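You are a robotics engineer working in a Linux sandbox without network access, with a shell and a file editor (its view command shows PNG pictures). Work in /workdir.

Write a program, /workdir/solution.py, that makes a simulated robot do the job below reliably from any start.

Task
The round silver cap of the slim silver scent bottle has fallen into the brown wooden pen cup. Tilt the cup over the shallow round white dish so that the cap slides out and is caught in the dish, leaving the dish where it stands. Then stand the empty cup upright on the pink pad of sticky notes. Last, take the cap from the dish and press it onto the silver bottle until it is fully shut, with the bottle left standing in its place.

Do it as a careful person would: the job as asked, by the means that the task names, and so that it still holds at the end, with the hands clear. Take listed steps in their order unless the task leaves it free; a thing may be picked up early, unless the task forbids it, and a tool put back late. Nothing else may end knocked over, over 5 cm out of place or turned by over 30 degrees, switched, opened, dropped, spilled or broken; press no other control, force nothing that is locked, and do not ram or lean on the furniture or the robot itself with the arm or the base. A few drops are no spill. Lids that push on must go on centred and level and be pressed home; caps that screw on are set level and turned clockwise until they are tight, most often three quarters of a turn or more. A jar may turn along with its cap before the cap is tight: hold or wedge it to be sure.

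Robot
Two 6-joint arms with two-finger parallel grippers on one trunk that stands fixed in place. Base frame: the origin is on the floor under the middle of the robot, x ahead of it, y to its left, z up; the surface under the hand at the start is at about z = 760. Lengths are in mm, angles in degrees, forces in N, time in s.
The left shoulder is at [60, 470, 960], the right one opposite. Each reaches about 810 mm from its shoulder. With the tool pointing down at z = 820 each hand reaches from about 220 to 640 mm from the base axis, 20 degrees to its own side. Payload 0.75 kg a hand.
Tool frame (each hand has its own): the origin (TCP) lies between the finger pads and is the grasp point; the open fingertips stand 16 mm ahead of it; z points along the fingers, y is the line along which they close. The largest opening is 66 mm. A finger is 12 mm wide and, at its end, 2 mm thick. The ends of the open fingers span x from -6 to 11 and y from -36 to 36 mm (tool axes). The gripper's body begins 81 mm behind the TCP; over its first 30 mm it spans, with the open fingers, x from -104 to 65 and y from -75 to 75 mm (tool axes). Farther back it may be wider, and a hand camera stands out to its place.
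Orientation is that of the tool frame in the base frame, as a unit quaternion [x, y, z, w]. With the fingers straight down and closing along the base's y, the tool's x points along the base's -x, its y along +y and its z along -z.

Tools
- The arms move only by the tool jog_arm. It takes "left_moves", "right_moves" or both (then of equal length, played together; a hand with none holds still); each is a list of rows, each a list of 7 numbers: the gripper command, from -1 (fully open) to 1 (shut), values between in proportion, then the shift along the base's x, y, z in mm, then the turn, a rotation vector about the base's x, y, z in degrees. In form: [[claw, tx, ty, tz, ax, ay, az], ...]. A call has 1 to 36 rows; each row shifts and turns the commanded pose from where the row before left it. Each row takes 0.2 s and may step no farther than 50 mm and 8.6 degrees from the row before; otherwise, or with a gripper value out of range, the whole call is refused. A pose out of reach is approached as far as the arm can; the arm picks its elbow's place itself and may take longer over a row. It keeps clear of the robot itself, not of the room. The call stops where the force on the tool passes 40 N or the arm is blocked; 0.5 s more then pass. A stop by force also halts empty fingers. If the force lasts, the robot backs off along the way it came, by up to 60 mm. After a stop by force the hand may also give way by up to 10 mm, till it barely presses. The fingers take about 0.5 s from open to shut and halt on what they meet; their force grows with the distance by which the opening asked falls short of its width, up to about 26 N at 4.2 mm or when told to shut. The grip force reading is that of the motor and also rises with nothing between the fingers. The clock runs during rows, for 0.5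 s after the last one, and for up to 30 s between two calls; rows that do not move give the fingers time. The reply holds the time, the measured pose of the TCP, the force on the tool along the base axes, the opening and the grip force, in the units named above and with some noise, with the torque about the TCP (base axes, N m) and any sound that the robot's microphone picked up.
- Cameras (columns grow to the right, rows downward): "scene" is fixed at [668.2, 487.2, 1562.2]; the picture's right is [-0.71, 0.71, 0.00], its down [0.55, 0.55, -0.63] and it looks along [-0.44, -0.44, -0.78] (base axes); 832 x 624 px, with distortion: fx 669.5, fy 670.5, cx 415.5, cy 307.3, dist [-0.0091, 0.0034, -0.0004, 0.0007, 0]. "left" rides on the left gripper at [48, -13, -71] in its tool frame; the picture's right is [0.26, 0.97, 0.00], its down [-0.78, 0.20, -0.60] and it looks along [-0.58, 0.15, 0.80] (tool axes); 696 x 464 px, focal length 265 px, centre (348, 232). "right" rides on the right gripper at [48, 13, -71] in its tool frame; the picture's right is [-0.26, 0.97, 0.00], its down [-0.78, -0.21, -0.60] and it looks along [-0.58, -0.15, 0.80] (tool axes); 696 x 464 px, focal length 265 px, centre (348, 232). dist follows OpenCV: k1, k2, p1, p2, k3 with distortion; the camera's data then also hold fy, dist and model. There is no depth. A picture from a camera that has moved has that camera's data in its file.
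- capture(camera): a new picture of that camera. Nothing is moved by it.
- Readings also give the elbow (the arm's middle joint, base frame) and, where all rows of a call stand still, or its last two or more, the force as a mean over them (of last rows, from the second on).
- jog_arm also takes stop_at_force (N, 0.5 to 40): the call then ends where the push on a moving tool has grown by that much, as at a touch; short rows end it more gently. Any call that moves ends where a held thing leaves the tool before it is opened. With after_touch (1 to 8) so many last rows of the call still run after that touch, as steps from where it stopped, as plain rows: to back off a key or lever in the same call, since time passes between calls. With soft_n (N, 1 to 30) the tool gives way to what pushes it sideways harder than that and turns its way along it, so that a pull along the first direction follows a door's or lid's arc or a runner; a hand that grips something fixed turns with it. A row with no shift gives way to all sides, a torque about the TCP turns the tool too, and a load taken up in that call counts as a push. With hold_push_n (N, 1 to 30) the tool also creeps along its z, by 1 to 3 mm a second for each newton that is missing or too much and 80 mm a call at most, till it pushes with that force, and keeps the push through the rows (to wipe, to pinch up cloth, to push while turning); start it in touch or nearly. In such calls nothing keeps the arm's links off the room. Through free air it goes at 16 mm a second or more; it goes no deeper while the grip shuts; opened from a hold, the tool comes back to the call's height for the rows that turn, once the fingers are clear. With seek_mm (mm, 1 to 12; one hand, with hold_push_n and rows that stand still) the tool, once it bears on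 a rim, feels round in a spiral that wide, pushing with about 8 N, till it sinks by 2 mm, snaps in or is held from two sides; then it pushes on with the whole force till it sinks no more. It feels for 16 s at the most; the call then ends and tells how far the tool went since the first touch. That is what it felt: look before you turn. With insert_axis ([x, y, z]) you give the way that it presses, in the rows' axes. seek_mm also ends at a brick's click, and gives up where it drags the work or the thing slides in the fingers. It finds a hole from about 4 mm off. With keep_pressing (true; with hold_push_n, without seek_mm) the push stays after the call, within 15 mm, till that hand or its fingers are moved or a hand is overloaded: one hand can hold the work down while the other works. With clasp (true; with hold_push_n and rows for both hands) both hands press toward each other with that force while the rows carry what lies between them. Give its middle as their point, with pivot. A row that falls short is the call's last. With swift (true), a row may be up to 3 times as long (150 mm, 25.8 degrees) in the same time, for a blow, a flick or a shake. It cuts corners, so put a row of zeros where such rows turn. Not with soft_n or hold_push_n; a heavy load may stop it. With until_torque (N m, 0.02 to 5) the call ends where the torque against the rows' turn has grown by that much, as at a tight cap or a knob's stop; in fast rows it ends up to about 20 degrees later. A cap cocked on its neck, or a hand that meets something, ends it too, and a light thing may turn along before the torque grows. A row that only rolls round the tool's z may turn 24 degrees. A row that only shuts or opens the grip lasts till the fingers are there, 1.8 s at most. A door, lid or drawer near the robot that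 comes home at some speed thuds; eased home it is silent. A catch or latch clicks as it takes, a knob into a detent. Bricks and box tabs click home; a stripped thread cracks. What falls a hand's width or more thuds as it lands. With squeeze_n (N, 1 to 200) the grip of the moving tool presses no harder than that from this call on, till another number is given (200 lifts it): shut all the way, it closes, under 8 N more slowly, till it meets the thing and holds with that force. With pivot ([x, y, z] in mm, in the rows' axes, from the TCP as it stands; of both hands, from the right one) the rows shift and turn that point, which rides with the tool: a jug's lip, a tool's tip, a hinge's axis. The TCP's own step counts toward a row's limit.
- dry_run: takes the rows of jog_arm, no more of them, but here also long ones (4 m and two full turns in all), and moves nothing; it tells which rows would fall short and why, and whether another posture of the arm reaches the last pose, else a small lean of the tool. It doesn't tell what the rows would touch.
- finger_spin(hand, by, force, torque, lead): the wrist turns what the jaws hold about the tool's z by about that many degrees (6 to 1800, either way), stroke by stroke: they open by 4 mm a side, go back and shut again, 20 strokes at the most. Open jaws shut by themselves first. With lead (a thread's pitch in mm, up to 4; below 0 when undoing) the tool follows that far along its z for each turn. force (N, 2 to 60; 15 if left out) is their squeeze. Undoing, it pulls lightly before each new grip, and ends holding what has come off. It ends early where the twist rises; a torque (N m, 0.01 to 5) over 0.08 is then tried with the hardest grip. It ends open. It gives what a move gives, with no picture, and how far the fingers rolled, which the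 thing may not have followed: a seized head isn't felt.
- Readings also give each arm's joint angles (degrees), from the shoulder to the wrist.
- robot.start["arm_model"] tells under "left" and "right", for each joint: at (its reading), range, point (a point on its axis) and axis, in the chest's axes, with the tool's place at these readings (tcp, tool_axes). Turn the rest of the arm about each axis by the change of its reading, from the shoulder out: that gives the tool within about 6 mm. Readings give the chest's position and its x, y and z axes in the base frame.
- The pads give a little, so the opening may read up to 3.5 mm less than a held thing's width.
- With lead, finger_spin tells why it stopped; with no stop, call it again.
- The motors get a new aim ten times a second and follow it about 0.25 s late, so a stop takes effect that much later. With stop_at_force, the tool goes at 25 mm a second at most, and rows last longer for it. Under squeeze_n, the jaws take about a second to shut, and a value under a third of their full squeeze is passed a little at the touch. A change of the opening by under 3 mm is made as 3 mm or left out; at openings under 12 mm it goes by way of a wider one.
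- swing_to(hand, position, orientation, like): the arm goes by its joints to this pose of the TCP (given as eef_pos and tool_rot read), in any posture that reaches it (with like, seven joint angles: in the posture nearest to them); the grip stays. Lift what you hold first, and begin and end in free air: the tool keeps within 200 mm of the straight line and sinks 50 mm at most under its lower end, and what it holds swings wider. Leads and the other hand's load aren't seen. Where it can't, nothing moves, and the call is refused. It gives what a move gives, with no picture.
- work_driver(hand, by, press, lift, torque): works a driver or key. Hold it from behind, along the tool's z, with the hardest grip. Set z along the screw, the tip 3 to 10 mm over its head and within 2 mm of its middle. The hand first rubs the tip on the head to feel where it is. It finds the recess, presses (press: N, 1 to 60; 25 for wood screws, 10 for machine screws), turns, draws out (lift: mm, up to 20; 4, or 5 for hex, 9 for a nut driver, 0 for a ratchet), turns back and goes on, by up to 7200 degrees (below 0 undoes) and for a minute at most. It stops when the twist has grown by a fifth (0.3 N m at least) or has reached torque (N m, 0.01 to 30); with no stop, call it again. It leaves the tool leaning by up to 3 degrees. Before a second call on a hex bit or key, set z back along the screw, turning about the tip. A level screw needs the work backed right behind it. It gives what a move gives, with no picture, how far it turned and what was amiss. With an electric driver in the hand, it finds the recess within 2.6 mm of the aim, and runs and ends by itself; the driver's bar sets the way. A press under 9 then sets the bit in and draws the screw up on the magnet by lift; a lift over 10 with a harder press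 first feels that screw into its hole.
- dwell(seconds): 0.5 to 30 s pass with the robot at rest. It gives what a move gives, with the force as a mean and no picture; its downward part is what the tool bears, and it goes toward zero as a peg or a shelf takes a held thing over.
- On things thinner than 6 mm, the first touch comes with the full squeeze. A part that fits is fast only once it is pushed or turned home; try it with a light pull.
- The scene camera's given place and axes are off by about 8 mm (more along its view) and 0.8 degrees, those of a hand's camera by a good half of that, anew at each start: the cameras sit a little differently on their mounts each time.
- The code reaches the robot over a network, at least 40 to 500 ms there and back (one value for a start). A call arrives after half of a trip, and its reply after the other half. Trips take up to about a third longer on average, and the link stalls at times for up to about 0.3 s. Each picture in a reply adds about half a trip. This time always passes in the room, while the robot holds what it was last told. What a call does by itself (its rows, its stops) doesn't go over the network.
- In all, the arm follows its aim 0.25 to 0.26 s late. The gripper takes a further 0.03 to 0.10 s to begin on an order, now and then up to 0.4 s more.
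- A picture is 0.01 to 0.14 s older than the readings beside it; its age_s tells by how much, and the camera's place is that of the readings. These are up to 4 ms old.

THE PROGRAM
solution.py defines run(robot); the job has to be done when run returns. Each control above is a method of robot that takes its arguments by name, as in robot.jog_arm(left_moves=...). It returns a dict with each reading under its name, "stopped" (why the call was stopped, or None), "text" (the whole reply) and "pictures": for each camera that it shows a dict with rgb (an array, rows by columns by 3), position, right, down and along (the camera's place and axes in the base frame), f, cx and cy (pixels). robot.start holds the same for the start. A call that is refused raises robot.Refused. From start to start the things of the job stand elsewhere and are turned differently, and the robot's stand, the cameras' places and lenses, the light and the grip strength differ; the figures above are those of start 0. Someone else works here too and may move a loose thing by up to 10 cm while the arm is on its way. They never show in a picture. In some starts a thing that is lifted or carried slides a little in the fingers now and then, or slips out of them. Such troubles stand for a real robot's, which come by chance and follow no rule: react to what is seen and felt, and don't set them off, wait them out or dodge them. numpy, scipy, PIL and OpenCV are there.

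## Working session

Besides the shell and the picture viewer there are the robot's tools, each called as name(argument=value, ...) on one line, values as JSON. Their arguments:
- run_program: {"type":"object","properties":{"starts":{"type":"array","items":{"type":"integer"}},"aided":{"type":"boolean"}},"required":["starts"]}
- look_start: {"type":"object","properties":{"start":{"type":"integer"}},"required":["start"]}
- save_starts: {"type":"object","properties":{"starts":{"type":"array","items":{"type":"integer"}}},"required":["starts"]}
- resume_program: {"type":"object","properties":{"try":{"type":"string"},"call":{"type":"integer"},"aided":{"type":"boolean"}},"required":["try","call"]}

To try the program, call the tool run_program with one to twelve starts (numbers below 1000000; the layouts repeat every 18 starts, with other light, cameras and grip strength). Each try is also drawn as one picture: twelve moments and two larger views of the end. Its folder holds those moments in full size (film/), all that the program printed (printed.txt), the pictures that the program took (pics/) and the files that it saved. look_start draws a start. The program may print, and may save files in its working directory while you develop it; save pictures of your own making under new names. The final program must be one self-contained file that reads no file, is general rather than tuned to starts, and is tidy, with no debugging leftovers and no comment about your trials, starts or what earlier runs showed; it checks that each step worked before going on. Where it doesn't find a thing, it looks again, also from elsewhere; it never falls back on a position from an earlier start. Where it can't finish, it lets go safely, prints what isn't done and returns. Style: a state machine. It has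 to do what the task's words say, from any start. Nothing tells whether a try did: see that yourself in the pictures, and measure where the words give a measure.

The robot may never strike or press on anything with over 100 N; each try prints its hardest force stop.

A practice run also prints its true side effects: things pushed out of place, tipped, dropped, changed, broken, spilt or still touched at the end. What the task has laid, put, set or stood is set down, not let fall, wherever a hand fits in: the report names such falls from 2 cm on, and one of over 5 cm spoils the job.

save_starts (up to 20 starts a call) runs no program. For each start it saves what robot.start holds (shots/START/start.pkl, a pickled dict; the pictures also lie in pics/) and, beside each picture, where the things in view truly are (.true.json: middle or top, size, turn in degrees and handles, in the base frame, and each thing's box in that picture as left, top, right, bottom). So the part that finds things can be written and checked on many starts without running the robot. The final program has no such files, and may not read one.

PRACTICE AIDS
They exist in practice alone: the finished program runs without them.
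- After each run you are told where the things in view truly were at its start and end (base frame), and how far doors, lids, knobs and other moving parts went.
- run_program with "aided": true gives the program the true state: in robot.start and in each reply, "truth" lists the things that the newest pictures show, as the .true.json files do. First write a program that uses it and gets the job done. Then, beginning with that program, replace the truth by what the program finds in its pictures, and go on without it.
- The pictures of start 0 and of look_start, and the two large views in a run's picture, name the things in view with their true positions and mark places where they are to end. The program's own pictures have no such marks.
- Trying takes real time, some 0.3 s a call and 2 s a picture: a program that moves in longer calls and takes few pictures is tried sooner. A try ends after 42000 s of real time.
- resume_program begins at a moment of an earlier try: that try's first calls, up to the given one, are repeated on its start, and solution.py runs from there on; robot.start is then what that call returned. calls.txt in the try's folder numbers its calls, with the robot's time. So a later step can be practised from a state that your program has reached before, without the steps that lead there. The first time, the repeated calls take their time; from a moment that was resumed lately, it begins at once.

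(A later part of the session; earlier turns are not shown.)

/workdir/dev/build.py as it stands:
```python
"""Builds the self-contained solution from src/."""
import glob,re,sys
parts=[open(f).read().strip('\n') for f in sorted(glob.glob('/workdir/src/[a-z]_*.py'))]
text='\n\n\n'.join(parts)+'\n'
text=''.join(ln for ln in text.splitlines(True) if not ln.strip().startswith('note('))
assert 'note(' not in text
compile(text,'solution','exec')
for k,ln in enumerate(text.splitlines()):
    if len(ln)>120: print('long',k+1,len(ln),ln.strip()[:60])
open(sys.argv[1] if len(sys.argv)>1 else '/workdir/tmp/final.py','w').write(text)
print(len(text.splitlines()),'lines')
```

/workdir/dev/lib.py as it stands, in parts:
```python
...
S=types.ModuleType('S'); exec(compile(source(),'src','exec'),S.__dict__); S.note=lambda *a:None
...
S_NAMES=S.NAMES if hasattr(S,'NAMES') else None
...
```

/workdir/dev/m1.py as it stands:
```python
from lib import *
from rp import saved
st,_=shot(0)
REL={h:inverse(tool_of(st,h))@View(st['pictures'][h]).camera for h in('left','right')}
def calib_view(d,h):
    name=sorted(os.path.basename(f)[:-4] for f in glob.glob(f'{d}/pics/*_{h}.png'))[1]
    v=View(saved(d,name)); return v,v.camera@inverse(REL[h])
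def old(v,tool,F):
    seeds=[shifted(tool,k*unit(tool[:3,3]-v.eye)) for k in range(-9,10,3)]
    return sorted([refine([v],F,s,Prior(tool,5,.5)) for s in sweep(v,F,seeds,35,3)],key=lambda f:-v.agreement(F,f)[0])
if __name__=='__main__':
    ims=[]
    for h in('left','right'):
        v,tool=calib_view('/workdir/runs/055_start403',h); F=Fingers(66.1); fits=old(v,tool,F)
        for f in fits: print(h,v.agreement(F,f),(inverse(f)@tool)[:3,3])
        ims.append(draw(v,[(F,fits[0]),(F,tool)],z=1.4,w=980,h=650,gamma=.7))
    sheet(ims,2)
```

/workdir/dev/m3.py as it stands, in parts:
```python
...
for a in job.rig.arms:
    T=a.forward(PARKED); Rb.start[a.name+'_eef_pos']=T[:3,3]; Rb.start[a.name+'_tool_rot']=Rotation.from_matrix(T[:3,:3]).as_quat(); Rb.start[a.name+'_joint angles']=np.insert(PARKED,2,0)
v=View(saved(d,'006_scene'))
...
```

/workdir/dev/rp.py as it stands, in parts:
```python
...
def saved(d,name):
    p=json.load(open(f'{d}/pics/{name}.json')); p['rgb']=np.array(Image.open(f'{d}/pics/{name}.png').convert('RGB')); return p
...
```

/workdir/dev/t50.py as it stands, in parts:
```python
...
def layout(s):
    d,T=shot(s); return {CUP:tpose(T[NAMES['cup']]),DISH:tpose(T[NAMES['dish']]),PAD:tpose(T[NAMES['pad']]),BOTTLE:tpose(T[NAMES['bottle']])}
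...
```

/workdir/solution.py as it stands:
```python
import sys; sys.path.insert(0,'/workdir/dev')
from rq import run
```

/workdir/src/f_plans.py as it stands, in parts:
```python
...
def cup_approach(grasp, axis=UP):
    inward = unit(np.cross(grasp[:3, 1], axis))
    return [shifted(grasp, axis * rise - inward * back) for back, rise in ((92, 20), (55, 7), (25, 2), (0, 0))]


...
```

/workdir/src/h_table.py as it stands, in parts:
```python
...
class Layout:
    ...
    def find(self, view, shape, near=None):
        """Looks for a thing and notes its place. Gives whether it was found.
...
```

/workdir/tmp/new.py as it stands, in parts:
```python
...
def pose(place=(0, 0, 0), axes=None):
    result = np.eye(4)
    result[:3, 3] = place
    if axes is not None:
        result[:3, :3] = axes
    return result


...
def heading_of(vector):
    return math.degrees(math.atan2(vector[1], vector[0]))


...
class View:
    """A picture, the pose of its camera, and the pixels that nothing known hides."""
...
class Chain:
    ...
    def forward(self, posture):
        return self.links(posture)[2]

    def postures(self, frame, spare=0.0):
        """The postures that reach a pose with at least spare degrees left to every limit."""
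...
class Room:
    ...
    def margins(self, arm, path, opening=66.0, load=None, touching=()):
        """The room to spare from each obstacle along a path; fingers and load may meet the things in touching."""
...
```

resume_program(try="068_start504", call=40, aided=true)

```text
start 504: the program ran to its end; ended at 401 s after 168 calls; force stops 0; side effects: none; picture: runs/073_start504/film.png
truly, at the start (base frame, mm): wooden pen cup middle [451.0, 201.0, 812.0], turned -167.0 degrees; trinket dish middle [405.0, 81.0, 772.0], turned 174.0 degrees; sticky notes middle [421.0, 358.0, 765.0], turned 78.0 degrees; silver scent bottle middle [357.0, -24.0, 819.0], turned -131.0 degrees
truly, at the end (base frame, mm): wooden pen cup middle [428.0, 355.0, 822.0], turned -167.0 degrees; trinket dish middle [405.0, 81.0, 772.0], turned 174.0 degrees; sticky notes middle [421.0, 358.0, 765.0], turned 78.0 degrees; silver scent bottle middle [357.0, -24.0, 819.0], turned -131.0 degrees; teaspoon middle [490.0, -320.0, 767.0], turned -78.0 degrees; mobile phone middle [525.0, 475.0, 765.0], turned 76.0 degrees; power bank middle [515.0, 575.0, 771.0], turned 108.0 degrees; sponge middle [540.0, -610.0, 776.0]
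truly, parts that move: dial turns from 0 (shut) to 355 (open) degrees: 0 at the start, 0 to 0 on the way, 0 at the end; iron heat dial turns from 0 (shut) to 270 (open) degrees: 0 at the start, 0 to 0 on the way, 0 at the end; kitchen scale tare button slides from 0 (shut) to 2 (open) mm: -0 at the start, -0 to -0 on the way, -0 at the end; kettle lid turns from 0 (shut) to 82 (open) degrees: -0 at the start, -0 to -0 on the way, -0 at the end
+++
```

```bash
cd /workdir; head -40 runs/073_start504/dbg.txt | cut -c1-240; echo old > tmp/mode.txt
```

```text
-- first 0 80.1
mount left [-0.41  1.31  3.81] [ 0.44  0.21 -0.37] (1.2964197253829248, 1.0)
mount right [-4.72 -3.17 -1.88] [ 0.07  0.32 -0.33] (1.4152937306966822, 1.0)
2 find cup <1.23/1.00 [461.1 205.  754.1] h-107 t0> <0.65/1.00 [470.2 196.3 760.5] h145 t0> | 
2 find dish <0.94/1.00 [415.5  86.  752.6] h-177 t1> <0.37/1.00 [375.  474.6 759.7] h125 t0> | 
2 find pad <1.02/1.00 [430.8 360.3 753.6] h124 t1> <0.75/1.00 [444.9 355.2 756.5] h73 t1> | 
2 find bottle <0.85/1.00 [371.7 -18.8 753.9] h-180 t1> <0.42/1.00 [380.1 -21.7 758. ] h-49 t1> | 
hold [17.68 -0.75 62.4 ] [array([474.12, 198.9 , 804.41]), array([453.24, 212.57, 806.92]), array([428.24, 228.96, 812.54]), array([397.56, 249.14, 826.3 ])] [474.6 198.8 826.8]
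8 cup <1.18/1.00 [456.  209.6 758. ] h-22 t1> | cup [457.0, 206.0, 812.0] t0
-- reach_cup 8 91.3
8 plan left [  13.   38.  105. -104.  -56.   45.] spare 8 pitch 35  | 
13 moved [] | cup [457.0, 206.0, 812.0] t0 dish [405.0, 81.0, 772.0] t0 pad [421.0, 358.0, 765.0] t0 bottle [357.0, -24.0, 819.0] t0
-- take_cup 13 104.3
14 cup <1.16/1.00 [472.8 210.6 759.3] h179 t2> [16.8  1.  -0.7] [-0.1 -2.1  1.3] | cup [457.0, 206.0, 812.0] t0
17 cup <1.22/1.00 [471.4 209.6 758.8] h160 t2> [-1.4 -1.  -0.5] [-0.7  0.2 -0.1] | cup [457.0, 206.0, 812.0] t0
19 cup <1.00/1.00 [470.9 209.7 759. ] h-180 t2> [-0.5  0.1  0.3] [ 0.7 -0.1  0.9] | cup [457.0, 206.0, 812.0] t0
23 cup <1.18/0.71 [470.6 210.  759.1] h-175 t2> [-0.3  0.3  0.1] [ 0.2  0.  -0.3] | cup [457.0, 206.0, 812.0] t0
27 load <1.27/0.59 [470.9 210.8 777.6] h-165 t2> [ 1.  -0.1 -0.5] [ 0.5  0.1 -0.2] 56.80 | cup [457.0, 206.0, 830.0] t0
-- reach_dish 27 120.7
27 plan left [  57.   41.  109. -139.   78.   -8.] spare 1 pitch -10  | 
31 load <1.27/0.58 [517.1 176.4 863. ] h-134 t51> [-0.  -0.2  0.1] [-0.2 -0.3 -0. ] 56.80 | cup [480.0, 141.0, 893.0] t49
32 moved [] | cup [480.0, 141.0, 893.0] t49 dish [405.0, 81.0, 772.0] t0 pad [421.0, 358.0, 765.0] t0 bottle [357.0, -24.0, 819.0] t0
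-- pour 32 131.1
33 tilt 70 | cup [487.0, 135.0, 907.0] t67 dish [405.0, 81.0, 772.0] t0
34 tilt 90 | cup [487.0, 133.0, 880.0] t88 dish [405.0, 81.0, 772.0] t0
35 tilt 100 | cup [482.0, 126.0, 870.0] t98 dish [405.0, 81.0, 772.0] t0
36 tilt 110 | cup [478.0, 121.0, 861.0] t108 dish [405.0, 81.0, 772.0] t0
37 tilt 120 | cup [476.0, 112.0, 871.0] t118 dish [405.0, 81.0, 772.0] t0
38 tilt 130 | cup [470.0, 103.0, 887.0] t128 dish [405.0, 81.0, 772.0] t0
39 tilt 138 | cup [465.0, 92.0, 891.0] t137 dish [405.0, 81.0, 772.0] t0
   [call 40 jog_arm None ['heard: thud'] ]
40 tilt 146 | cup [459.0, 82.0, 898.0] t145 dish [405.0, 81.0, 772.0] t0
41 tilt 153 | cup [453.0, 81.0, 909.0] t152 dish [405.0, 81.0, 772.0] t0
43 load <1.33/0.59 [512.4 175.9 891.7] h-130 t50> [-0.2  0.  -0.3] [ 0.1  0.5 -0.2] 56.80 | cup [479.0, 139.0, 923.0] t48
-- check_dish 43 170.2
47 moved [] | cup [462.0, 437.0, 864.0] t3 dish [405.0, 81.0, 772.0] t0 pad [421.0, 358.0, 765.0] t0 bottle [357.0, -24.0, 819.0] t0 cap [405.0, 68.0, 780.0] t90
47 glitter 0.92 | cap [405.0, 68.0, 780.0] t90 dish [405.0, 81.0, 772.0] t0
-- reach_pad 47 181.6
47 plan left [ -2.  23. 138. -60. -44.  20.] spare 11 pitch 35 heading=-46 lean=0 | 
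49 load <1.30/0.54 [476.2 445.2 807.2] h167 t2> [-3.7  0.9 -0.4] [-0.8 -2.   0.7] 55.90 | cup [466.0, 438.0, 860.0] t2
```

resume_program(try="068_start504", call=40, aided=true)

```text
start 504: the program ran to its end; ended at 518 s after 264 calls; force stops 0; side effects: none; picture: runs/074_start504/film.png
truly, at the start (base frame, mm): wooden pen cup middle [451.0, 201.0, 812.0], turned -167.0 degrees; trinket dish middle [405.0, 81.0, 772.0], turned 174.0 degrees; sticky notes middle [421.0, 358.0, 765.0], turned 78.0 degrees; silver scent bottle middle [357.0, -24.0, 819.0], turned -131.0 degrees
truly, at the end (base frame, mm): wooden pen cup middle [424.0, 355.0, 822.0], turned 134.0 degrees; trinket dish middle [404.0, 81.0, 772.0], turned 174.0 degrees; sticky notes middle [421.0, 358.0, 765.0], turned 78.0 degrees; silver scent bottle middle [354.0, -22.0, 819.0], turned -131.0 degrees; teaspoon middle [490.0, -320.0, 767.0], turned -78.0 degrees; mobile phone middle [525.0, 475.0, 765.0], turned 76.0 degrees; power bank middle [515.0, 575.0, 771.0], turned 108.0 degrees; sponge middle [540.0, -610.0, 776.0]
truly, parts that move: dial turns from 0 (shut) to 355 (open) degrees: 0 at the start, 0 to 0 on the way, 0 at the end; spray bottle trigger turns from 0 (shut) to 20 (open) degrees: -0 at the start, -0 to -0 on the way, -0 at the end; kettle switch turns from 0 (shut) to 14 (open) degrees: 0 at the start, 0 to 0 on the way, 0 at the end; kettle lid turns from 0 (shut) to 82 (open) degrees: -0 at the start, -0 to -0 on the way, -0 at the end; desk fan vanes turns from 0 (shut) to 180 (open) degrees: 0 at the start, 0 to 0 on the way, 0 at the end
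Setback in first: the cup has stuck between the fingers. Setback in put_cup_down: the cup is not made out in the fingers. +++
```

```bash
cd /workdir; sed -n 8,60p runs/074_start504/dbg.txt | cut -c1-220; echo late > tmp/mode.txt; sed -n 50,68p runs/068_start504/calls.txt
```

```text
hold [17.67 -0.75 62.4 ] [array([398.05, 249.04, 848.69])] [474.6 198.8 826.8]
5 cup <0.35/1.00 [436.5 214.8 750.3] h20 t3> | cup [406.0, 240.0, 825.0] t10
Setback in first: the cup has stuck between the fingers.
-- recover 7 92.1
-- survey 9 99.3
10 moved [] | cup [228.0, 468.0, 1021.0] t3 dish [405.0, 81.0, 772.0] t0 pad [421.0, 358.0, 765.0] t0 bottle [357.0, -24.0, 819.0] t0
-- put_cup_down 10 99.3
10 plan left [ 34.  20. 109.  -2.  29.   2.] spare 1 pitch 68 heading=-33 lean=0 | 
12 load <1.23/0.81 [466.2 298.7 781.9] h-22 t2> [-0.1 -0.   0.3] [-0.   0.1  0. ] 65.20 | cup [468.0, 296.0, 835.0] t1
Setback in put_cup_down: the cup is not made out in the fingers.
-- recover 12 106.8
-- survey 14 115.8
15 moved [] | cup [227.0, 471.0, 1020.0] t2 dish [405.0, 81.0, 772.0] t0 pad [421.0, 358.0, 765.0] t0 bottle [357.0, -24.0, 819.0] t0
-- put_cup_down 15 115.8
15 plan left [ 34.  20. 109.  -2.  29.   2.] spare 1 pitch 68 heading=-33 lean=0 | 
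17 load <1.23/0.75 [462.9 301.3 790.3] h-37 t6> [ 1.6  1.7 -7.6] [-1.7  4.1 -1.3] 63.60 | cup [467.0, 296.0, 843.0] t6
-- put_cup_down 17 123.2
17 plan left [ 30.  20. 112.  20.  24. -36.] spare 1 pitch 64 heading=-48 lean=0 | 
19 load <1.21/0.75 [378.1 182.4 799.3] h131 t0> [ 1.  -0.  -0.6] [0.  0.2 0.2] 63.60 | cup [377.0, 179.0, 853.0] t1
20 moved [] | cup [377.0, 179.0, 853.0] t1 dish [405.0, 81.0, 772.0] t0 pad [421.0, 358.0, 765.0] t0 bottle [357.0, -24.0, 819.0] t0
21 load <1.21/0.75 [378.1 182.4 799.2] h130 t0> [ 0.  -0.   0.1] [ 0.  0. -0.] 63.60 | cup [377.0, 179.0, 853.0] t1
24 load <1.25/0.75 [460.9 204.7 782.1] h-33 t0> [0.  0.4 0. ] [-0.1  0.2  0. ] 63.60 | cup [460.0, 202.0, 835.0] t1
26 load <1.17/0.75 [461.8 205.6 771.3] h-143 t0> [ 0.8 -0.1 -0.5] [-1.1 -0.1 -1.7] 63.60 | cup [462.0, 202.0, 825.0] t1
27 down [ 1.4 -1.1 -0.3] [2.2, -1.5, 8.0] | cup [462.0, 202.0, 813.0] t0 pad [421.0, 358.0, 765.0] t0
30 cup <1.13/1.00 [460.  202.1 759.1] h-6 t1> | cup [462.0, 203.0, 812.0] t0
-- reach_cup 30 148.2
30 plan left [ 52.  35. 111. -88.  48. 138.] spare 8 pitch 35  | 
33 find cup <1.22/1.00 [470.6 207.8 752.2] h-121 t0> <0.86/1.00 [481.7 199.  762.5] h170 t1> | 
33 moved ['cup'] | cup [462.0, 203.0, 812.0] t0 dish [405.0, 81.0, 772.0] t0 pad [421.0, 358.0, 765.0] t0 bottle [357.0, -24.0, 819.0] t0
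-- reach_cup 33 158.6
33 plan left [ 50.  36. 111. -89.  47. 137.] spare 8 pitch 35  | 
36 moved [] | cup [462.0, 203.0, 812.0] t0 dish [405.0, 81.0, 772.0] t0 pad [421.0, 358.0, 765.0] t0 bottle [357.0, -24.0, 819.0] t0
-- take_cup 36 162.4
37 cup <1.27/1.00 [468.4 213.6 764. ] h-118 t2> [-2.1  5.8  4. ] [ 1.9 -1.   1.6] | cup [462.0, 203.0, 812.0] t0
40 cup <1.23/1.00 [468.2 213.2 763.4] h-125 t2> [-0.2 -0.4 -0.5] [ 0.1 -0.3 -1.3] | cup [462.0, 203.0, 812.0] t0
42 cup <1.10/1.00 [468.9 212.7 763.2] h-117 t2> [ 0.7 -0.6 -0.3] [-0.   0.3  2.1] | cup [462.0, 203.0, 812.0] t0
44 cup <1.25/0.72 [468.3 212.5 762.7] h-107 t2> [-0.6 -0.2 -0.5] [-0.1  0.5 -0.3] | cup [462.0, 203.0, 812.0] t0
48 load <1.30/0.58 [468.6 212.4 781.6] h-115 t2> [ 0.2  0.2 -0.9] [ 0.6 -0.3  0.3] 56.50 | cup [462.0, 203.0, 832.0] t0
-- reach_dish 48 176.6
48 plan left [  58.   40.  113. -139.   80.   -7.] spare 4 pitch -10  | 
50 load <1.25/0.57 [501.7 176.4 858.5] h-135 t49> [-0.4 -0.   0.1] [-0.1 -0.1  0. ] 56.50 | cup [465.0, 143.0, 890.0] t47
51 moved [] | cup [465.0, 143.0, 890.0] t47 dish [405.0, 81.0, 772.0] t0 pad [421.0, 358.0, 765.0] t0 bottle [357.0, -24.0, 819.0] t0
-- pour 51 182.9
52 tilt 70 | cup [467.0, 143.0, 869.0] t68 dish [405.0, 81.0, 772.0] t0
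53 tilt 90 | cup [469.0, 131.0, 846.0] t88 dish [405.0, 81.0, 772.0] t0
54 tilt 100 | cup [468.0, 119.0, 844.0] t98 dish [405.0, 81.0, 772.0] t0
55 tilt 110 | cup [466.0, 106.0, 840.0] t108 dish [405.0, 81.0, 772.0] t0
56 tilt 120 | cup [463.0, 84.0, 851.0] t118 dish [405.0, 81.0, 772.0] t0
57 tilt 130 | cup [456.0, 82.0, 872.0] t129 dish [405.0, 81.0, 772.0] t0
58 tilt 138 | cup [449.0, 83.0, 890.0] t137 dish [405.0, 81.0, 772.0] t0
   [call 59 jog_arm None ['heard: thud'] ]
59 tilt 146 | cup [440.0, 84.0, 899.0] t145 dish [405.0, 81.0, 772.0] t0
60 tilt 153 | cup [435.0, 85.0, 908.0] t152 dish [405.0, 81.0, 772.0] t0
50 108.2 s swing_to
51 112.5 s jog_arm
52 112.5 s capture
53 113.5 s capture
54 114.4 s capture
55 115.2 s capture
56 116.2 s capture
57 117.0 s capture
58 117.9 s capture
59 118.9 s capture
60 119.9 s capture
61 120.9 s capture
```

resume_program(try="068_start504", call=65, aided=true)

```text
refused: call: 1 to 61 in that try
```

resume_program(try="068_start504", call=51, aided=true)

```text
start 504: the program ran to its end; ended at 445 s after 184 calls; force stops 0; side effects: none; picture: runs/075_start504/film.png
truly, at the start (base frame, mm): wooden pen cup middle [451.0, 201.0, 812.0], turned -167.0 degrees; trinket dish middle [405.0, 81.0, 772.0], turned 174.0 degrees; sticky notes middle [421.0, 358.0, 765.0], turned 78.0 degrees; silver scent bottle middle [357.0, -24.0, 819.0], turned -131.0 degrees
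truly, at the end (base frame, mm): wooden pen cup middle [423.0, 357.0, 822.0], turned -166.0 degrees; trinket dish middle [405.0, 81.0, 772.0], turned 173.0 degrees; sticky notes middle [421.0, 358.0, 765.0], turned 78.0 degrees; silver scent bottle middle [355.0, -21.0, 819.0], turned -130.0 degrees; teaspoon middle [490.0, -320.0, 767.0], turned -78.0 degrees; mobile phone middle [525.0, 475.0, 765.0], turned 76.0 degrees; power bank middle [515.0, 575.0, 771.0], turned 108.0 degrees; sponge middle [540.0, -610.0, 776.0]
truly, parts that move: iron heat dial turns from 0 (shut) to 270 (open) degrees: 0 at the start, 0 to 0 on the way, 0 at the end; dial turns from 0 (shut) to 355 (open) degrees: 0 at the start, 0 to 0 on the way, 0 at the end
+++
```

```bash
cd /workdir; sed -n 8,22p runs/075_start504/dbg.txt | cut -c1-200; cp -r src old/src14; cd dev; python3 build.py; cd ..; cp tmp/final.py solution.py; python3 -c "import ast;ast.parse(open('solution.py').read())"; grep -n "open(\|import " solution.py
```

```text
-- survey 2 112.5
3 find cup <0.40/1.00 [454.5 285.2 758.7] h-142 t1> <0.24/1.00 [460.7 270.6 758.4] h-46 t0> | 
3 find pad <0.21/1.00 [443.5 385.8 760.8] h-35 t0> | 
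3 moved ['cup'] | cup [444.0, 292.0, 819.0] t20 dish [405.0, 81.0, 772.0] t0 pad [421.0, 358.0, 765.0] t0 bottle [357.0, -24.0, 819.0] t0
-- reach_cup 3 112.5
3 plan left [   8.   29.  110. -127.  -48.   61.] spare 8 pitch 53  | 
8 find pad <0.60/1.00 [461.8 397.  758.8] h-151 t1> <0.57/0.94 [453.7 406.  758.3] h-148 t0> | 
8 moved ['pad'] | cup [444.0, 292.0, 819.0] t20 dish [405.0, 81.0, 772.0] t0 pad [421.0, 358.0, 765.0] t0 bottle [357.0, -24.0, 819.0] t0
-- reach_cup 8 136.1
8 plan left [   8.   31.  106. -131.  -53.   61.] spare 8 pitch 53  | 
11 moved [] | cup [444.0, 292.0, 819.0] t20 dish [405.0, 81.0, 772.0] t0 pad [421.0, 358.0, 765.0] t0 bottle [357.0, -24.0, 819.0] t0
-- take_cup 11 140.2
12 cup <1.26/1.00 [457.6 311.3 770.5] h-88 t19> [1.5 5.3 5.8] [ 1.4 -0.2 -0.3] | cup [444.0, 292.0, 819.0] t20
14 cup <1.21/1.00 [456.5 310.6 770. ] h-87 t18> [-1.1 -0.7 -0.5] [-0.9  0.2 -0.1] | cup [444.0, 292.0, 819.0] t20
16 cup <1.07/1.00 [456. 311. 770.] h-88 t19> [-0.5  0.4  0. ] [ 1.  -0.6  1.2] | cup [444.0, 292.0, 819.0] t20
2368 lines
7:import collections
8:import contextlib
9:import copy
10:import functools
11:import itertools
12:import math
13:import re
15:import cv2
16:import numpy as np
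17:from scipy.spatial.transform import Rotation
```

run_program(starts=[512,513,514,515,516,517,518,519,520,521,522,523])

```text
start 512: the program ran to its end; ended at 386 s after 202 calls; force stops 0; side effects: none; picture: runs/076_start512/film.png
truly, at the start (base frame, mm): wooden pen cup middle [608.0, 241.0, 812.0], turned 174.0 degrees; trinket dish middle [498.0, 70.0, 772.0], turned -82.0 degrees; sticky notes middle [496.0, 363.0, 765.0], turned -142.0 degrees; silver scent bottle middle [436.0, -60.0, 819.0], turned -161.0 degrees
truly, at the end (base frame, mm): wooden pen cup middle [498.0, 362.0, 822.0], turned 153.0 degrees; trinket dish middle [498.0, 70.0, 772.0], turned -82.0 degrees; sticky notes middle [496.0, 363.0, 765.0], turned -142.0 degrees; silver scent bottle middle [436.0, -60.0, 819.0], turned -161.0 degrees
truly, parts that move: dial turns from 0 (shut) to 355 (open) degrees: 0 at the start, 0 to 0 on the way, 0 at the end; kettle switch turns from 0 (shut) to 14 (open) degrees: 0 at the start, 0 to 0 on the way, 0 at the end
Done: tilting the cap out of the cup into the dish
Done: standing the cup on the pad
Done: pressing the cap home on the bottle

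start 513: the program ran to its end; ended at 325 s after 160 calls; force stops 0; side effects: none; picture: runs/076_start513/film.png
truly, at the start (base frame, mm): wooden pen cup middle [355.0, 146.0, 812.0], turned -105.0 degrees; trinket dish middle [361.0, -25.0, 772.0], turned -16.0 degrees; sticky notes middle [424.0, 334.0, 765.0], turned -124.0 degrees; silver scent bottle middle [476.0, -137.0, 819.0], turned -52.0 degrees; silver bottle cap middle [355.0, 146.0, 787.0], turned -105.0 degrees
truly, at the end (base frame, mm): wooden pen cup middle [430.0, 317.0, 822.0], turned -49.0 degrees; trinket dish middle [361.0, -25.0, 772.0], turned -16.0 degrees; sticky notes middle [424.0, 334.0, 765.0], turned -124.0 degrees; silver scent bottle middle [475.0, -138.0, 819.0], turned -52.0 degrees
truly, parts that move: dial turns from 0 (shut) to 355 (open) degrees: 0 at the start, 0 to 0 on the way, 0 at the end; iron heat dial turns from 0 (shut) to 270 (open) degrees: 0 at the start, 0 to 0 on the way, 0 at the end; kitchen scale tare button slides from 0 (shut) to 2 (open) mm: -0 at the start, -0 to -0 on the way, -0 at the end; kettle switch turns from 0 (shut) to 14 (open) degrees: 0 at the start, 0 to 0 on the way, 0 at the end; kettle lid turns from 0 (shut) to 82 (open) degrees: -0 at the start, -0 to -0 on the way, -0 at the end
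Done: tilting the cap out of the cup into the dish
Done: standing the cup on the pad
Done: pressing the cap home on the bottle

start 514: the program ran to its end; ended at 324 s after 163 calls; force stops 0; side effects: none; picture: runs/076_start514/film.png
truly, at the start (base frame, mm): wooden pen cup middle [403.0, 294.0, 812.0], turned 67.0 degrees; trinket dish middle [530.0, 246.0, 772.0], turned 164.0 degrees; sticky notes middle [445.0, 408.0, 765.0], turned -156.0 degrees; silver scent bottle middle [510.0, 53.0, 819.0], turned 51.0 degrees; silver bottle cap middle [403.0, 294.0, 787.0], turned 67.0 degrees; mobile phone middle [625.0, 575.0, 765.0], turned 76.0 degrees
truly, at the end (base frame, mm): wooden pen cup middle [442.0, 405.0, 822.0], turned 141.0 degrees; trinket dish middle [530.0, 246.0, 772.0], turned 164.0 degrees; sticky notes middle [445.0, 408.0, 765.0], turned -156.0 degrees; silver scent bottle middle [509.0, 52.0, 819.0], turned 52.0 degrees
truly, parts that move: kitchen scale tare button slides from 0 (shut) to 2 (open) mm: -0 at the start, -0 to -0 on the way, -0 at the end; dial turns from 0 (shut) to 355 (open) degrees: 0 at the start, 0 to 0 on the way, 0 at the end; kettle switch turns from 0 (shut) to 14 (open) degrees: 0 at the start, 0 to 0 on the way, 0 at the end
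Done: tilting the cap out of the cup into the dish
Done: standing the cup on the pad
Done: pressing the cap home on the bottle

start 515: the program ran to its end; ended at 354 s after 155 calls; force stops 0; side effects: none; picture: runs/076_start515/film.png
truly, at the start (base frame, mm): wooden pen cup middle [415.0, 67.0, 812.0], turned 141.0 degrees; trinket dish middle [431.0, -117.0, 772.0], turned -87.0 degrees; sticky notes middle [544.0, 11.0, 765.0], turned -156.0 degrees; silver scent bottle middle [429.0, -221.0, 819.0], turned -70.0 degrees
truly, at the end (base frame, mm): wooden pen cup middle [546.0, 10.0, 822.0], turned 148.0 degrees; trinket dish middle [431.0, -117.0, 772.0], turned -87.0 degrees; sticky notes middle [544.0, 11.0, 765.0], turned -156.0 degrees; silver scent bottle middle [430.0, -221.0, 819.0], turned -70.0 degrees; silver bottle cap middle [430.0, -221.0, 886.0], turned -16.0 degrees
truly, parts that move: dial turns from 0 (shut) to 355 (open) degrees: 0 at the start, 0 to 0 on the way, 0 at the end; kettle switch turns from 0 (shut) to 14 (open) degrees: 0 at the start, 0 to 0 on the way, 0 at the end; kettle lid turns from 0 (shut) to 82 (open) degrees: -0 at the start, -0 to -0 on the way, -0 at the end
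Done: tilting the cap out of the cup into the dish
Done: standing the cup on the pad
Done: pressing the cap home on the bottle

start 516: the program ran to its end; ended at 465 s after 221 calls; force stops 0; side effects: none; picture: runs/076_start516/film.png
truly, at the start (base frame, mm): wooden pen cup middle [433.0, 176.0, 812.0], turned 36.0 degrees; trinket dish middle [447.0, 10.0, 772.0], turned -36.0 degrees; sticky notes middle [460.0, 312.0, 765.0], turned -97.0 degrees; silver scent bottle middle [464.0, -138.0, 819.0], turned 40.0 degrees
truly, at the end (base frame, mm): wooden pen cup middle [464.0, 307.0, 822.0], turned 143.0 degrees; trinket dish middle [447.0, 10.0, 772.0], turned -36.0 degrees; sticky notes middle [460.0, 312.0, 765.0], turned -97.0 degrees; silver scent bottle middle [464.0, -138.0, 819.0], turned 40.0 degrees; silver bottle cap middle [464.0, -138.0, 886.0], turned 174.0 degrees
truly, parts that move: kitchen scale tare button slides from 0 (shut) to 2 (open) mm: -0 at the start, -0 to -0 on the way, -0 at the end; dial turns from 0 (shut) to 355 (open) degrees: 0 at the start, 0 to 0 on the way, 0 at the end; kettle switch turns from 0 (shut) to 14 (open) degrees: 0 at the start, 0 to 0 on the way, 0 at the end
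Setback in reach_dish: the left arm was stopped (stopped in row 6 (left hand): the held thing left the tool; the commanded pose is now the measured one).
Setback in reach_dish: the left arm has no free way.
Setback in reach_bottle: the right arm fell short of its aim.
Done: tilting the cap out of the cup into the dish
Done: standing the cup on the pad
Done: pressing the cap home on the bottle

start 517: the program ran to its end; ended at 369 s after 186 calls; force stops 0; side effects: none; picture: runs/076_start517/film.png
truly, at the start (base frame, mm): wooden pen cup middle [418.0, 260.0, 812.0], turned 153.0 degrees; trinket dish middle [347.0, 86.0, 772.0], turned 91.0 degrees; sticky notes middle [411.0, 409.0, 765.0], turned 82.0 degrees; silver scent bottle middle [457.0, -38.0, 819.0], turned -30.0 degrees; silver bottle cap middle [418.0, 260.0, 787.0], turned 153.0 degrees; mug middle [595.0, -230.0, 807.0], turned -80.0 degrees; mobile phone middle [525.0, 525.0, 765.0], turned 76.0 degrees; mug middle [665.0, -130.0, 807.0], turned -125.0 degrees; teaspoon middle [490.0, -270.0, 767.0], turned -78.0 degrees; creased handkerchief middle [668.0, 197.0, 777.0], its own corners [[526.0, 335.0, 778.0], [528.0, 76.0, 780.0], [793.0, 70.0, 777.0], [791.0, 329.0, 781.0]], 100% lying open; grey lead plug middle [641.0, 488.0, 763.0], turned 113.0 degrees; table ironing board middle [665.0, 200.0, 768.0], turned -90.0 degrees; power bank middle [515.0, 625.0, 771.0], turned 108.0 degrees
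truly, at the end (base frame, mm): wooden pen cup middle [413.0, 405.0, 822.0], turned 172.0 degrees; trinket dish middle [347.0, 86.0, 772.0], turned 91.0 degrees; sticky notes middle [411.0, 409.0, 765.0], turned 82.0 degrees; silver scent bottle middle [458.0, -36.0, 819.0], turned -30.0 degrees; sponge middle [540.0, -560.0, 776.0]; teaspoon middle [490.0, -270.0, 767.0], turned -78.0 degrees
truly, parts that move: dial turns from 0 (shut) to 355 (open) degrees: 0 at the start, 0 to 0 on the way, 0 at the end; kettle lid turns from 0 (shut) to 82 (open) degrees: -0 at the start, -0 to -0 on the way, -0 at the end; spray bottle trigger turns from 0 (shut) to 20 (open) degrees: -0 at the start, -0 to -0 on the way, -0 at the end; kettle switch turns from 0 (shut) to 14 (open) degrees: 0 at the start, 0 to 0 on the way, 0 at the end; iron heat dial turns from 0 (shut) to 270 (open) degrees: 0 at the start, 0 to 0 on the way, 0 at the end
Done: tilting the cap out of the cup into the dish
Done: standing the cup on the pad
Done: pressing the cap home on the bottle

start 518: the program ran to its end; ended at 471 s after 302 calls; force stops 0; side effects: none; picture: runs/076_start518/film.png
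truly, at the start (base frame, mm): wooden pen cup middle [487.0, 248.0, 812.0], turned 91.0 degrees; trinket dish middle [471.0, 95.0, 772.0], turned 117.0 degrees; sticky notes middle [380.0, 324.0, 765.0], turned 115.0 degrees; silver scent bottle middle [424.0, -116.0, 819.0], turned -115.0 degrees; silver bottle cap middle [487.0, 248.0, 787.0], turned 91.0 degrees; mobile phone middle [575.0, 525.0, 765.0], turned 76.0 degrees
truly, at the end (base frame, mm): wooden pen cup middle [386.0, 318.0, 822.0], turned 48.0 degrees; trinket dish middle [471.0, 95.0, 772.0], turned 117.0 degrees; sticky notes middle [380.0, 324.0, 765.0], turned 115.0 degrees; silver scent bottle middle [424.0, -116.0, 819.0], turned -114.0 degrees; silver bottle cap middle [424.0, -116.0, 886.0], turned 34.0 degrees
truly, parts that move: dial turns from 0 (shut) to 355 (open) degrees: 0 at the start, 0 to 0 on the way, 0 at the end; iron heat dial turns from 0 (shut) to 270 (open) degrees: 0 at the start, 0 to 0 on the way, 0 at the end; kettle switch turns from 0 (shut) to 14 (open) degrees: 0 at the start, 0 to 0 on the way, 0 at the end; spray bottle trigger turns from 0 (shut) to 20 (open) degrees: -0 at the start, -0 to -0 on the way, -0 at the end; desk fan vanes turns from 0 (shut) to 180 (open) degrees: 0 at the start, 0 to 0 on the way, 0 at the end; kettle lid turns from 0 (shut) to 82 (open) degrees: -0 at the start, -0 to -0 on the way, -0 at the end
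Done: tilting the cap out of the cup into the dish
Done: standing the cup on the pad
Done: pressing the cap home on the bottle

start 519: the program ran to its end; ended at 459 s after 216 calls; force stops 0; side effects: none; picture: runs/076_start519/film.png
truly, at the start (base frame, mm): wooden pen cup middle [443.0, 166.0, 812.0], turned 102.0 degrees; trinket dish middle [468.0, 6.0, 772.0], turned -1.0 degrees; sticky notes middle [396.0, 339.0, 765.0], turned -74.0 degrees; silver scent bottle middle [404.0, -95.0, 819.0], turned 124.0 degrees; silver bottle cap middle [443.0, 166.0, 787.0], turned 102.0 degrees
truly, at the end (base frame, mm): wooden pen cup middle [399.0, 339.0, 822.0], turned 144.0 degrees; trinket dish middle [467.0, 6.0, 772.0], turned -2.0 degrees; sticky notes middle [396.0, 339.0, 765.0], turned -74.0 degrees; silver scent bottle middle [403.0, -96.0, 819.0], turned 125.0 degrees; teaspoon middle [540.0, -370.0, 767.0], turned -78.0 degrees; silver bottle cap middle [403.0, -96.0, 886.0], turned 69.0 degrees
truly, parts that move: dial turns from 0 (shut) to 355 (open) degrees: 0 at the start, 0 to 0 on the way, 0 at the end; kettle switch turns from 0 (shut) to 14 (open) degrees: 0 at the start, 0 to 0 on the way, 0 at the end; spray bottle trigger turns from 0 (shut) to 20 (open) degrees: -0 at the start, -0 to -0 on the way, -0 at the end; desk fan vanes turns from 0 (shut) to 180 (open) degrees: 0 at the start, 0 to 0 on the way, 0 at the end; kettle lid turns from 0 (shut) to 82 (open) degrees: -0 at the start, -0 to -0 on the way, -0 at the end
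Done: tilting the cap out of the cup into the dish
Done: standing the cup on the pad
Done: pressing the cap home on the bottle

start 520: the program ran to its end; ended at 341 s after 193 calls; force stops 0; side effects: none; picture: runs/076_start520/film.png
truly, at the start (base frame, mm): wooden pen cup middle [341.0, 176.0, 812.0], turned -26.0 degrees; trinket dish middle [355.0, 47.0, 772.0], turned -10.0 degrees; sticky notes middle [302.0, 380.0, 765.0], turned 169.0 degrees; silver scent bottle middle [420.0, -135.0, 819.0], turned 121.0 degrees; silver bottle cap middle [341.0, 176.0, 787.0], turned -26.0 degrees
truly, at the end (base frame, mm): wooden pen cup middle [304.0, 368.0, 822.0], turned -39.0 degrees; trinket dish middle [355.0, 47.0, 772.0], turned -10.0 degrees; sticky notes middle [302.0, 380.0, 765.0], turned 169.0 degrees; silver scent bottle middle [422.0, -137.0, 819.0], turned 123.0 degrees; silver bottle cap middle [422.0, -137.0, 886.0], turned 23.0 degrees; teaspoon middle [490.0, -320.0, 767.0], turned -78.0 degrees
truly, parts that move: iron heat dial turns from 0 (shut) to 270 (open) degrees: 0 at the start, 0 to 0 on the way, 0 at the end; dial turns from 0 (shut) to 355 (open) degrees: 0 at the start, 0 to 0 on the way, 0 at the end; kettle switch turns from 0 (shut) to 14 (open) degrees: 0 at the start, 0 to 0 on the way, 0 at the end; kettle lid turns from 0 (shut) to 82 (open) degrees: -0 at the start, -0 to -0 on the way, -0 at the end
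Done: tilting the cap out of the cup into the dish
Done: standing the cup on the pad
Done: pressing the cap home on the bottle

start 521: the program ran to its end; ended at 385 s after 220 calls; force stops 0; side effects: none; picture: runs/076_start521/film.png
truly, at the start (base frame, mm): wooden pen cup middle [397.0, 133.0, 812.0], turned -86.0 degrees; trinket dish middle [472.0, -9.0, 772.0], turned -108.0 degrees; sticky notes middle [457.0, 238.0, 765.0], turned -90.0 degrees; silver scent bottle middle [420.0, -122.0, 819.0], turned 130.0 degrees; silver bottle cap middle [397.0, 133.0, 787.0], turned -86.0 degrees; mobile phone middle [575.0, 425.0, 765.0], turned 76.0 degrees; power bank middle [565.0, 525.0, 771.0], turned 108.0 degrees
truly, at the end (base frame, mm): wooden pen cup middle [464.0, 235.0, 822.0], turned -34.0 degrees; trinket dish middle [470.0, -8.0, 772.0], turned -107.0 degrees; sticky notes middle [457.0, 238.0, 765.0], turned -90.0 degrees; silver scent bottle middle [420.0, -122.0, 819.0], turned 131.0 degrees; silver bottle cap middle [420.0, -122.0, 886.0], turned 167.0 degrees; teaspoon middle [540.0, -370.0, 767.0], turned -78.0 degrees
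truly, parts that move: dial turns from 0 (shut) to 355 (open) degrees: 0 at the start, 0 to 0 on the way, 0 at the end; kettle switch turns from 0 (shut) to 14 (open) degrees: 0 at the start, 0 to 0 on the way, 0 at the end; kettle lid turns from 0 (shut) to 82 (open) degrees: -0 at the start, -0 to -0 on the way, -0 at the end
Done: tilting the cap out of the cup into the dish
Done: standing the cup on the pad
Done: pressing the cap home on the bottle

start 522: the program ran to its end; ended at 311 s after 200 calls; force stops 0; side effects: none; picture: runs/076_start522/film.png
truly, at the start (base frame, mm): wooden pen cup middle [451.0, 201.0, 812.0], turned -167.0 degrees; trinket dish middle [405.0, 81.0, 772.0], turned 174.0 degrees; sticky notes middle [421.0, 358.0, 765.0], turned 78.0 degrees; silver scent bottle middle [357.0, -24.0, 819.0], turned -131.0 degrees; mobile phone middle [525.0, 475.0, 765.0], turned 76.0 degrees; power bank middle [515.0, 575.0, 771.0], turned 108.0 degrees; silver bottle cap middle [451.0, 201.0, 787.0], turned -167.0 degrees; grey lead plug middle [641.0, 438.0, 763.0], turned 113.0 degrees; mug middle [595.0, -280.0, 807.0], turned -80.0 degrees; mug middle [665.0, -180.0, 807.0], turned -125.0 degrees; teaspoon middle [490.0, -320.0, 767.0], turned -78.0 degrees; index card middle [495.0, 705.0, 761.0], turned -82.0 degrees; index card middle [591.0, 692.0, 761.0], turned -92.0 degrees
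truly, at the end (base frame, mm): wooden pen cup middle [421.0, 358.0, 822.0], turned -165.0 degrees; trinket dish middle [405.0, 81.0, 772.0], turned 174.0 degrees; sticky notes middle [421.0, 358.0, 765.0], turned 78.0 degrees; silver scent bottle middle [356.0, -23.0, 819.0], turned -131.0 degrees; teaspoon middle [490.0, -320.0, 767.0], turned -78.0 degrees; mobile phone middle [525.0, 475.0, 765.0], turned 76.0 degrees; sponge middle [540.0, -610.0, 776.0]
truly, parts that move: dial turns from 0 (shut) to 355 (open) degrees: 0 at the start, 0 to 0 on the way, 0 at the end
Done: tilting the cap out of the cup into the dish
Done: standing the cup on the pad
Done: pressing the cap home on the bottle

start 523: the program ran to its end; ended at 24 s after 19 calls; force stops 0; side effects: none; picture: runs/076_start523/film.png
truly, at the start (base frame, mm): wooden pen cup middle [376.0, 305.0, 812.0], turned 68.0 degrees; trinket dish middle [344.0, 154.0, 772.0], turned 90.0 degrees; sticky notes middle [368.0, 562.0, 765.0], turned 72.0 degrees; silver scent bottle middle [363.0, -66.0, 819.0], turned -52.0 degrees; spray bottle trigger middle [664.0, -474.0, 985.0], turned to -0.0 degrees (shut 0.0, open 20.0); sponge middle [540.0, -510.0, 776.0]; lid middle [670.0, -360.0, 970.0], turned -90.0 degrees; silver bottle cap middle [376.0, 305.0, 787.0], turned 68.0 degrees; spray bottle middle [670.0, -510.0, 895.0], turned -80.0 degrees; water bottle middle [670.0, -360.0, 866.0], turned -90.0 degrees; teaspoon middle [490.0, -220.0, 767.0], turned -78.0 degrees; lid middle [705.0, -250.0, 913.0], turned 35.0 degrees; mobile phone middle [525.0, 575.0, 765.0], turned 76.0 degrees; mug middle [595.0, -180.0, 807.0], turned -80.0 degrees; desk fan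 vanes middle [825.0, -431.0, 1025.0], turned to 0.0 degrees (shut 0.0, open 180.0); coffee jar middle [705.0, -250.0, 841.0], turned 35.0 degrees
truly, at the end (base frame, mm): wooden pen cup middle [376.0, 305.0, 812.0], turned 68.0 degrees; trinket dish middle [344.0, 154.0, 772.0], turned 90.0 degrees; sticky notes middle [368.0, 562.0, 765.0], turned 72.0 degrees; silver scent bottle middle [363.0, -66.0, 819.0], turned -52.0 degrees; sponge middle [540.0, -510.0, 776.0]; mobile phone middle [525.0, 575.0, 765.0], turned 76.0 degrees
truly, parts that move: spray bottle trigger turns from 0 (shut) to 20 (open) degrees: -0 at the start, -0 to -0 on the way, -0 at the end; desk fan vanes turns from 0 (shut) to 180 (open) degrees: 0 at the start, 0 to 0 on the way, 0 at the end
Setback in reach_cup: no arm can take the cup.
Setback in reach_cup: no arm can take the cup.
Setback in reach_cup: no arm can take the cup.
Setback in reach_cup: no arm can take the cup.
Setback in reach_cup: no arm can take the cup.
Setback in reach_cup: no arm can take the cup.
Setback in reach_cup: no arm can take the cup.
Setback in reach_cup: no arm can take the cup.
Setback in reach_cup: no arm can take the cup.
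Setback in reach_cup: no arm can take the cup.
Setback in reach_cup: no arm can take the cup.
Setback in reach_cup: no arm can take the cup.
Giving up: reach_cup has been tried too often.
Not done: tilting the cap out of the cup into the dish
Not done: standing the cup on the pad
Not done: pressing the cap home on the bottle
```

View /workdir/runs/076_start523/film.png

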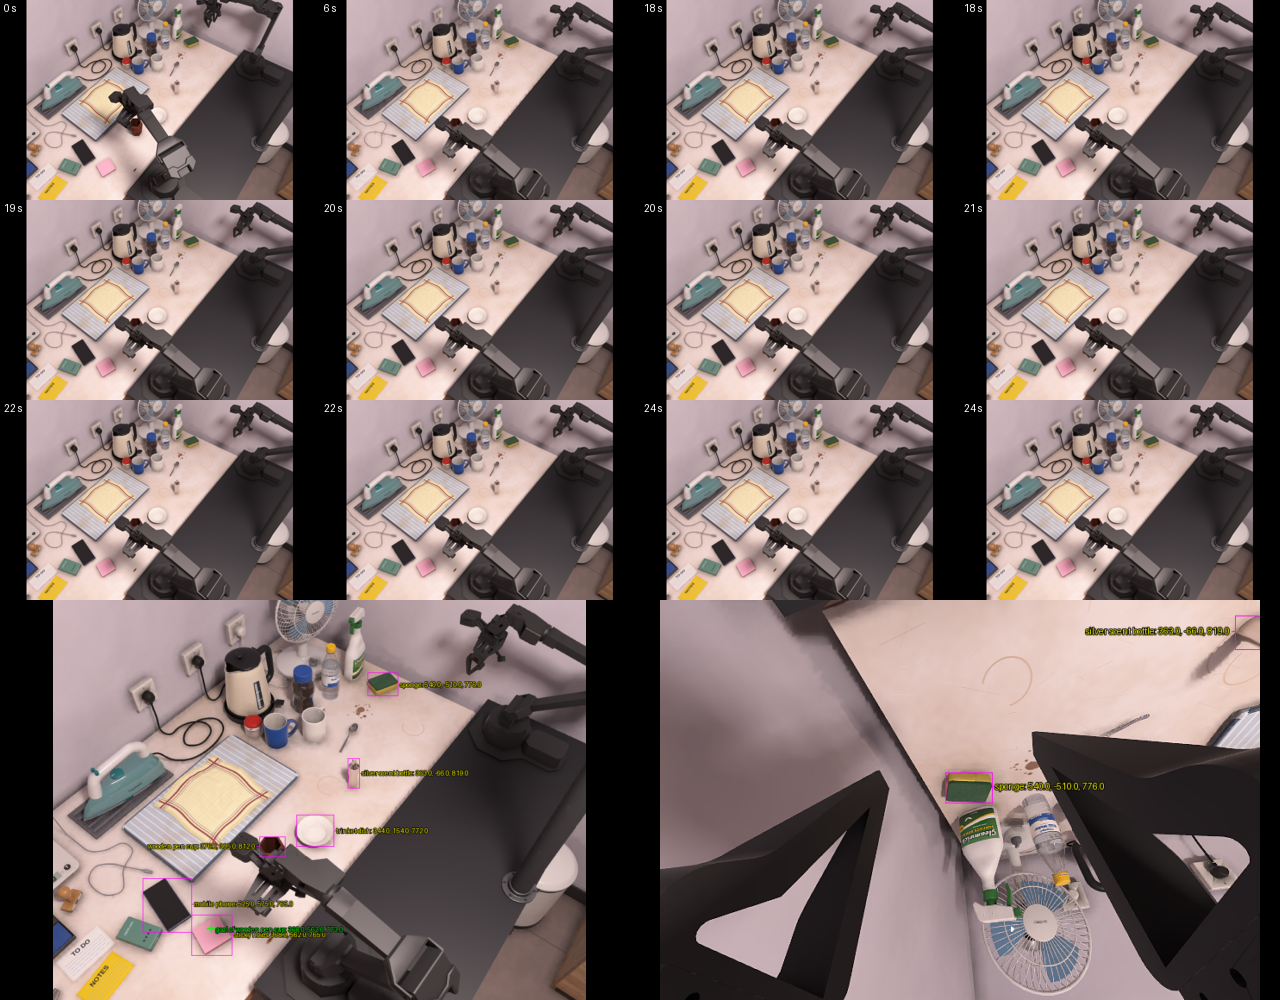

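```bash
cd /workdir/dev; ls ../runs/076_start523/pics | head -30 | tr '\n' ' '; cat > m4.py <<'EOF'
from m1 import *
import h as H
d='/workdir/runs/076_start523'
S.note=lambda w,*a:print('  ',w,*map(H.fmt,a))
class Rb:
    start=dict(st); Refused=Exception
job=S.Job(Rb)
for a in job.rig.arms:
    T=a.forward(PARKED); Rb.start[a.name+'_eef_pos']=T[:3,3]; Rb.start[a.name+'_tool_rot']=Rotation.from_matrix(T[:3,:3]).as_quat(); Rb.start[a.name+'_joint angles']=np.insert(PARKED,2,0)
name=sorted(os.path.basename(f)[:-4] for f in glob.glob(f'{d}/pics/*_scene.png'))[1]
v=View(saved(d,name))
for s in(CUP,DISH,PAD,BOTTLE): job.layout.find(v,s)
cup=job.layout[CUP]; print(cup[:3,3], heading_of(cup[:3,0]))
room=job.layout.room()
for arm in job.rig.arms:
  for side in range(6):
    for pitch,height in((35,40),(41,38),(50,42)):
        axes=aim(60*side,pitch); g=cup@pose(UP*height-axes@[3,0,4],axes); fr=cup_approach(g,cup[:3,2])
        P=[arm.postures(f,-20) for f in fr]
        if P[-1]: print(arm.name,pitch,round(heading_of(g[:3,2])),[q.round() for p in (P[0],P[-1]) for q in p], {S_NAMES.get(k,k):round(x) for k,x in room.margins(arm,[p[0] for p in P],66,None,[CUP]).items() if x<15} if all(P) else None)
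EOF
python3 m4.py | sed 's/array//g'; grep -l "cup_plan" *.py
```

```text
000_left.json 000_left.png 000_right.json 000_right.png 000_scene.json 000_scene.png 001_left.json 001_left.png 003_right.json 003_right.png 006_scene.json 006_scene.png 007_left.json 007_left.png 008_right.json 008_right.png 009_scene.json 009_scene.png 010_scene.json 010_scene.png 011_scene.json 011_scene.png 012_scene.json 012_scene.png 013_scene.json 013_scene.png 014_scene.json 014_scene.png 015_scene.json 015_scene.png    find cup <0.33/1.00 [718.6   5.  759.7] h34 t0>
   find dish <1.17/1.00 [336.3 166.2 756. ] h-39 t1> <0.48/1.00 [325.3 168.5 760.5] h-178 t0>
   find pad <1.03/1.00 [358.7 570.3 757.3] h-6 t0> <0.33/1.00 [344.3 560.1 760.1] h165 t0>
   find bottle <0.68/1.00 [354.7 -49.6 759. ] h-17 t0> <0.35/1.00 [ 692.3 -303.6  759.6] h40 t1>
[706.11  -0.25 769.19] 104.89872063298337
t64.py
t71.py
```

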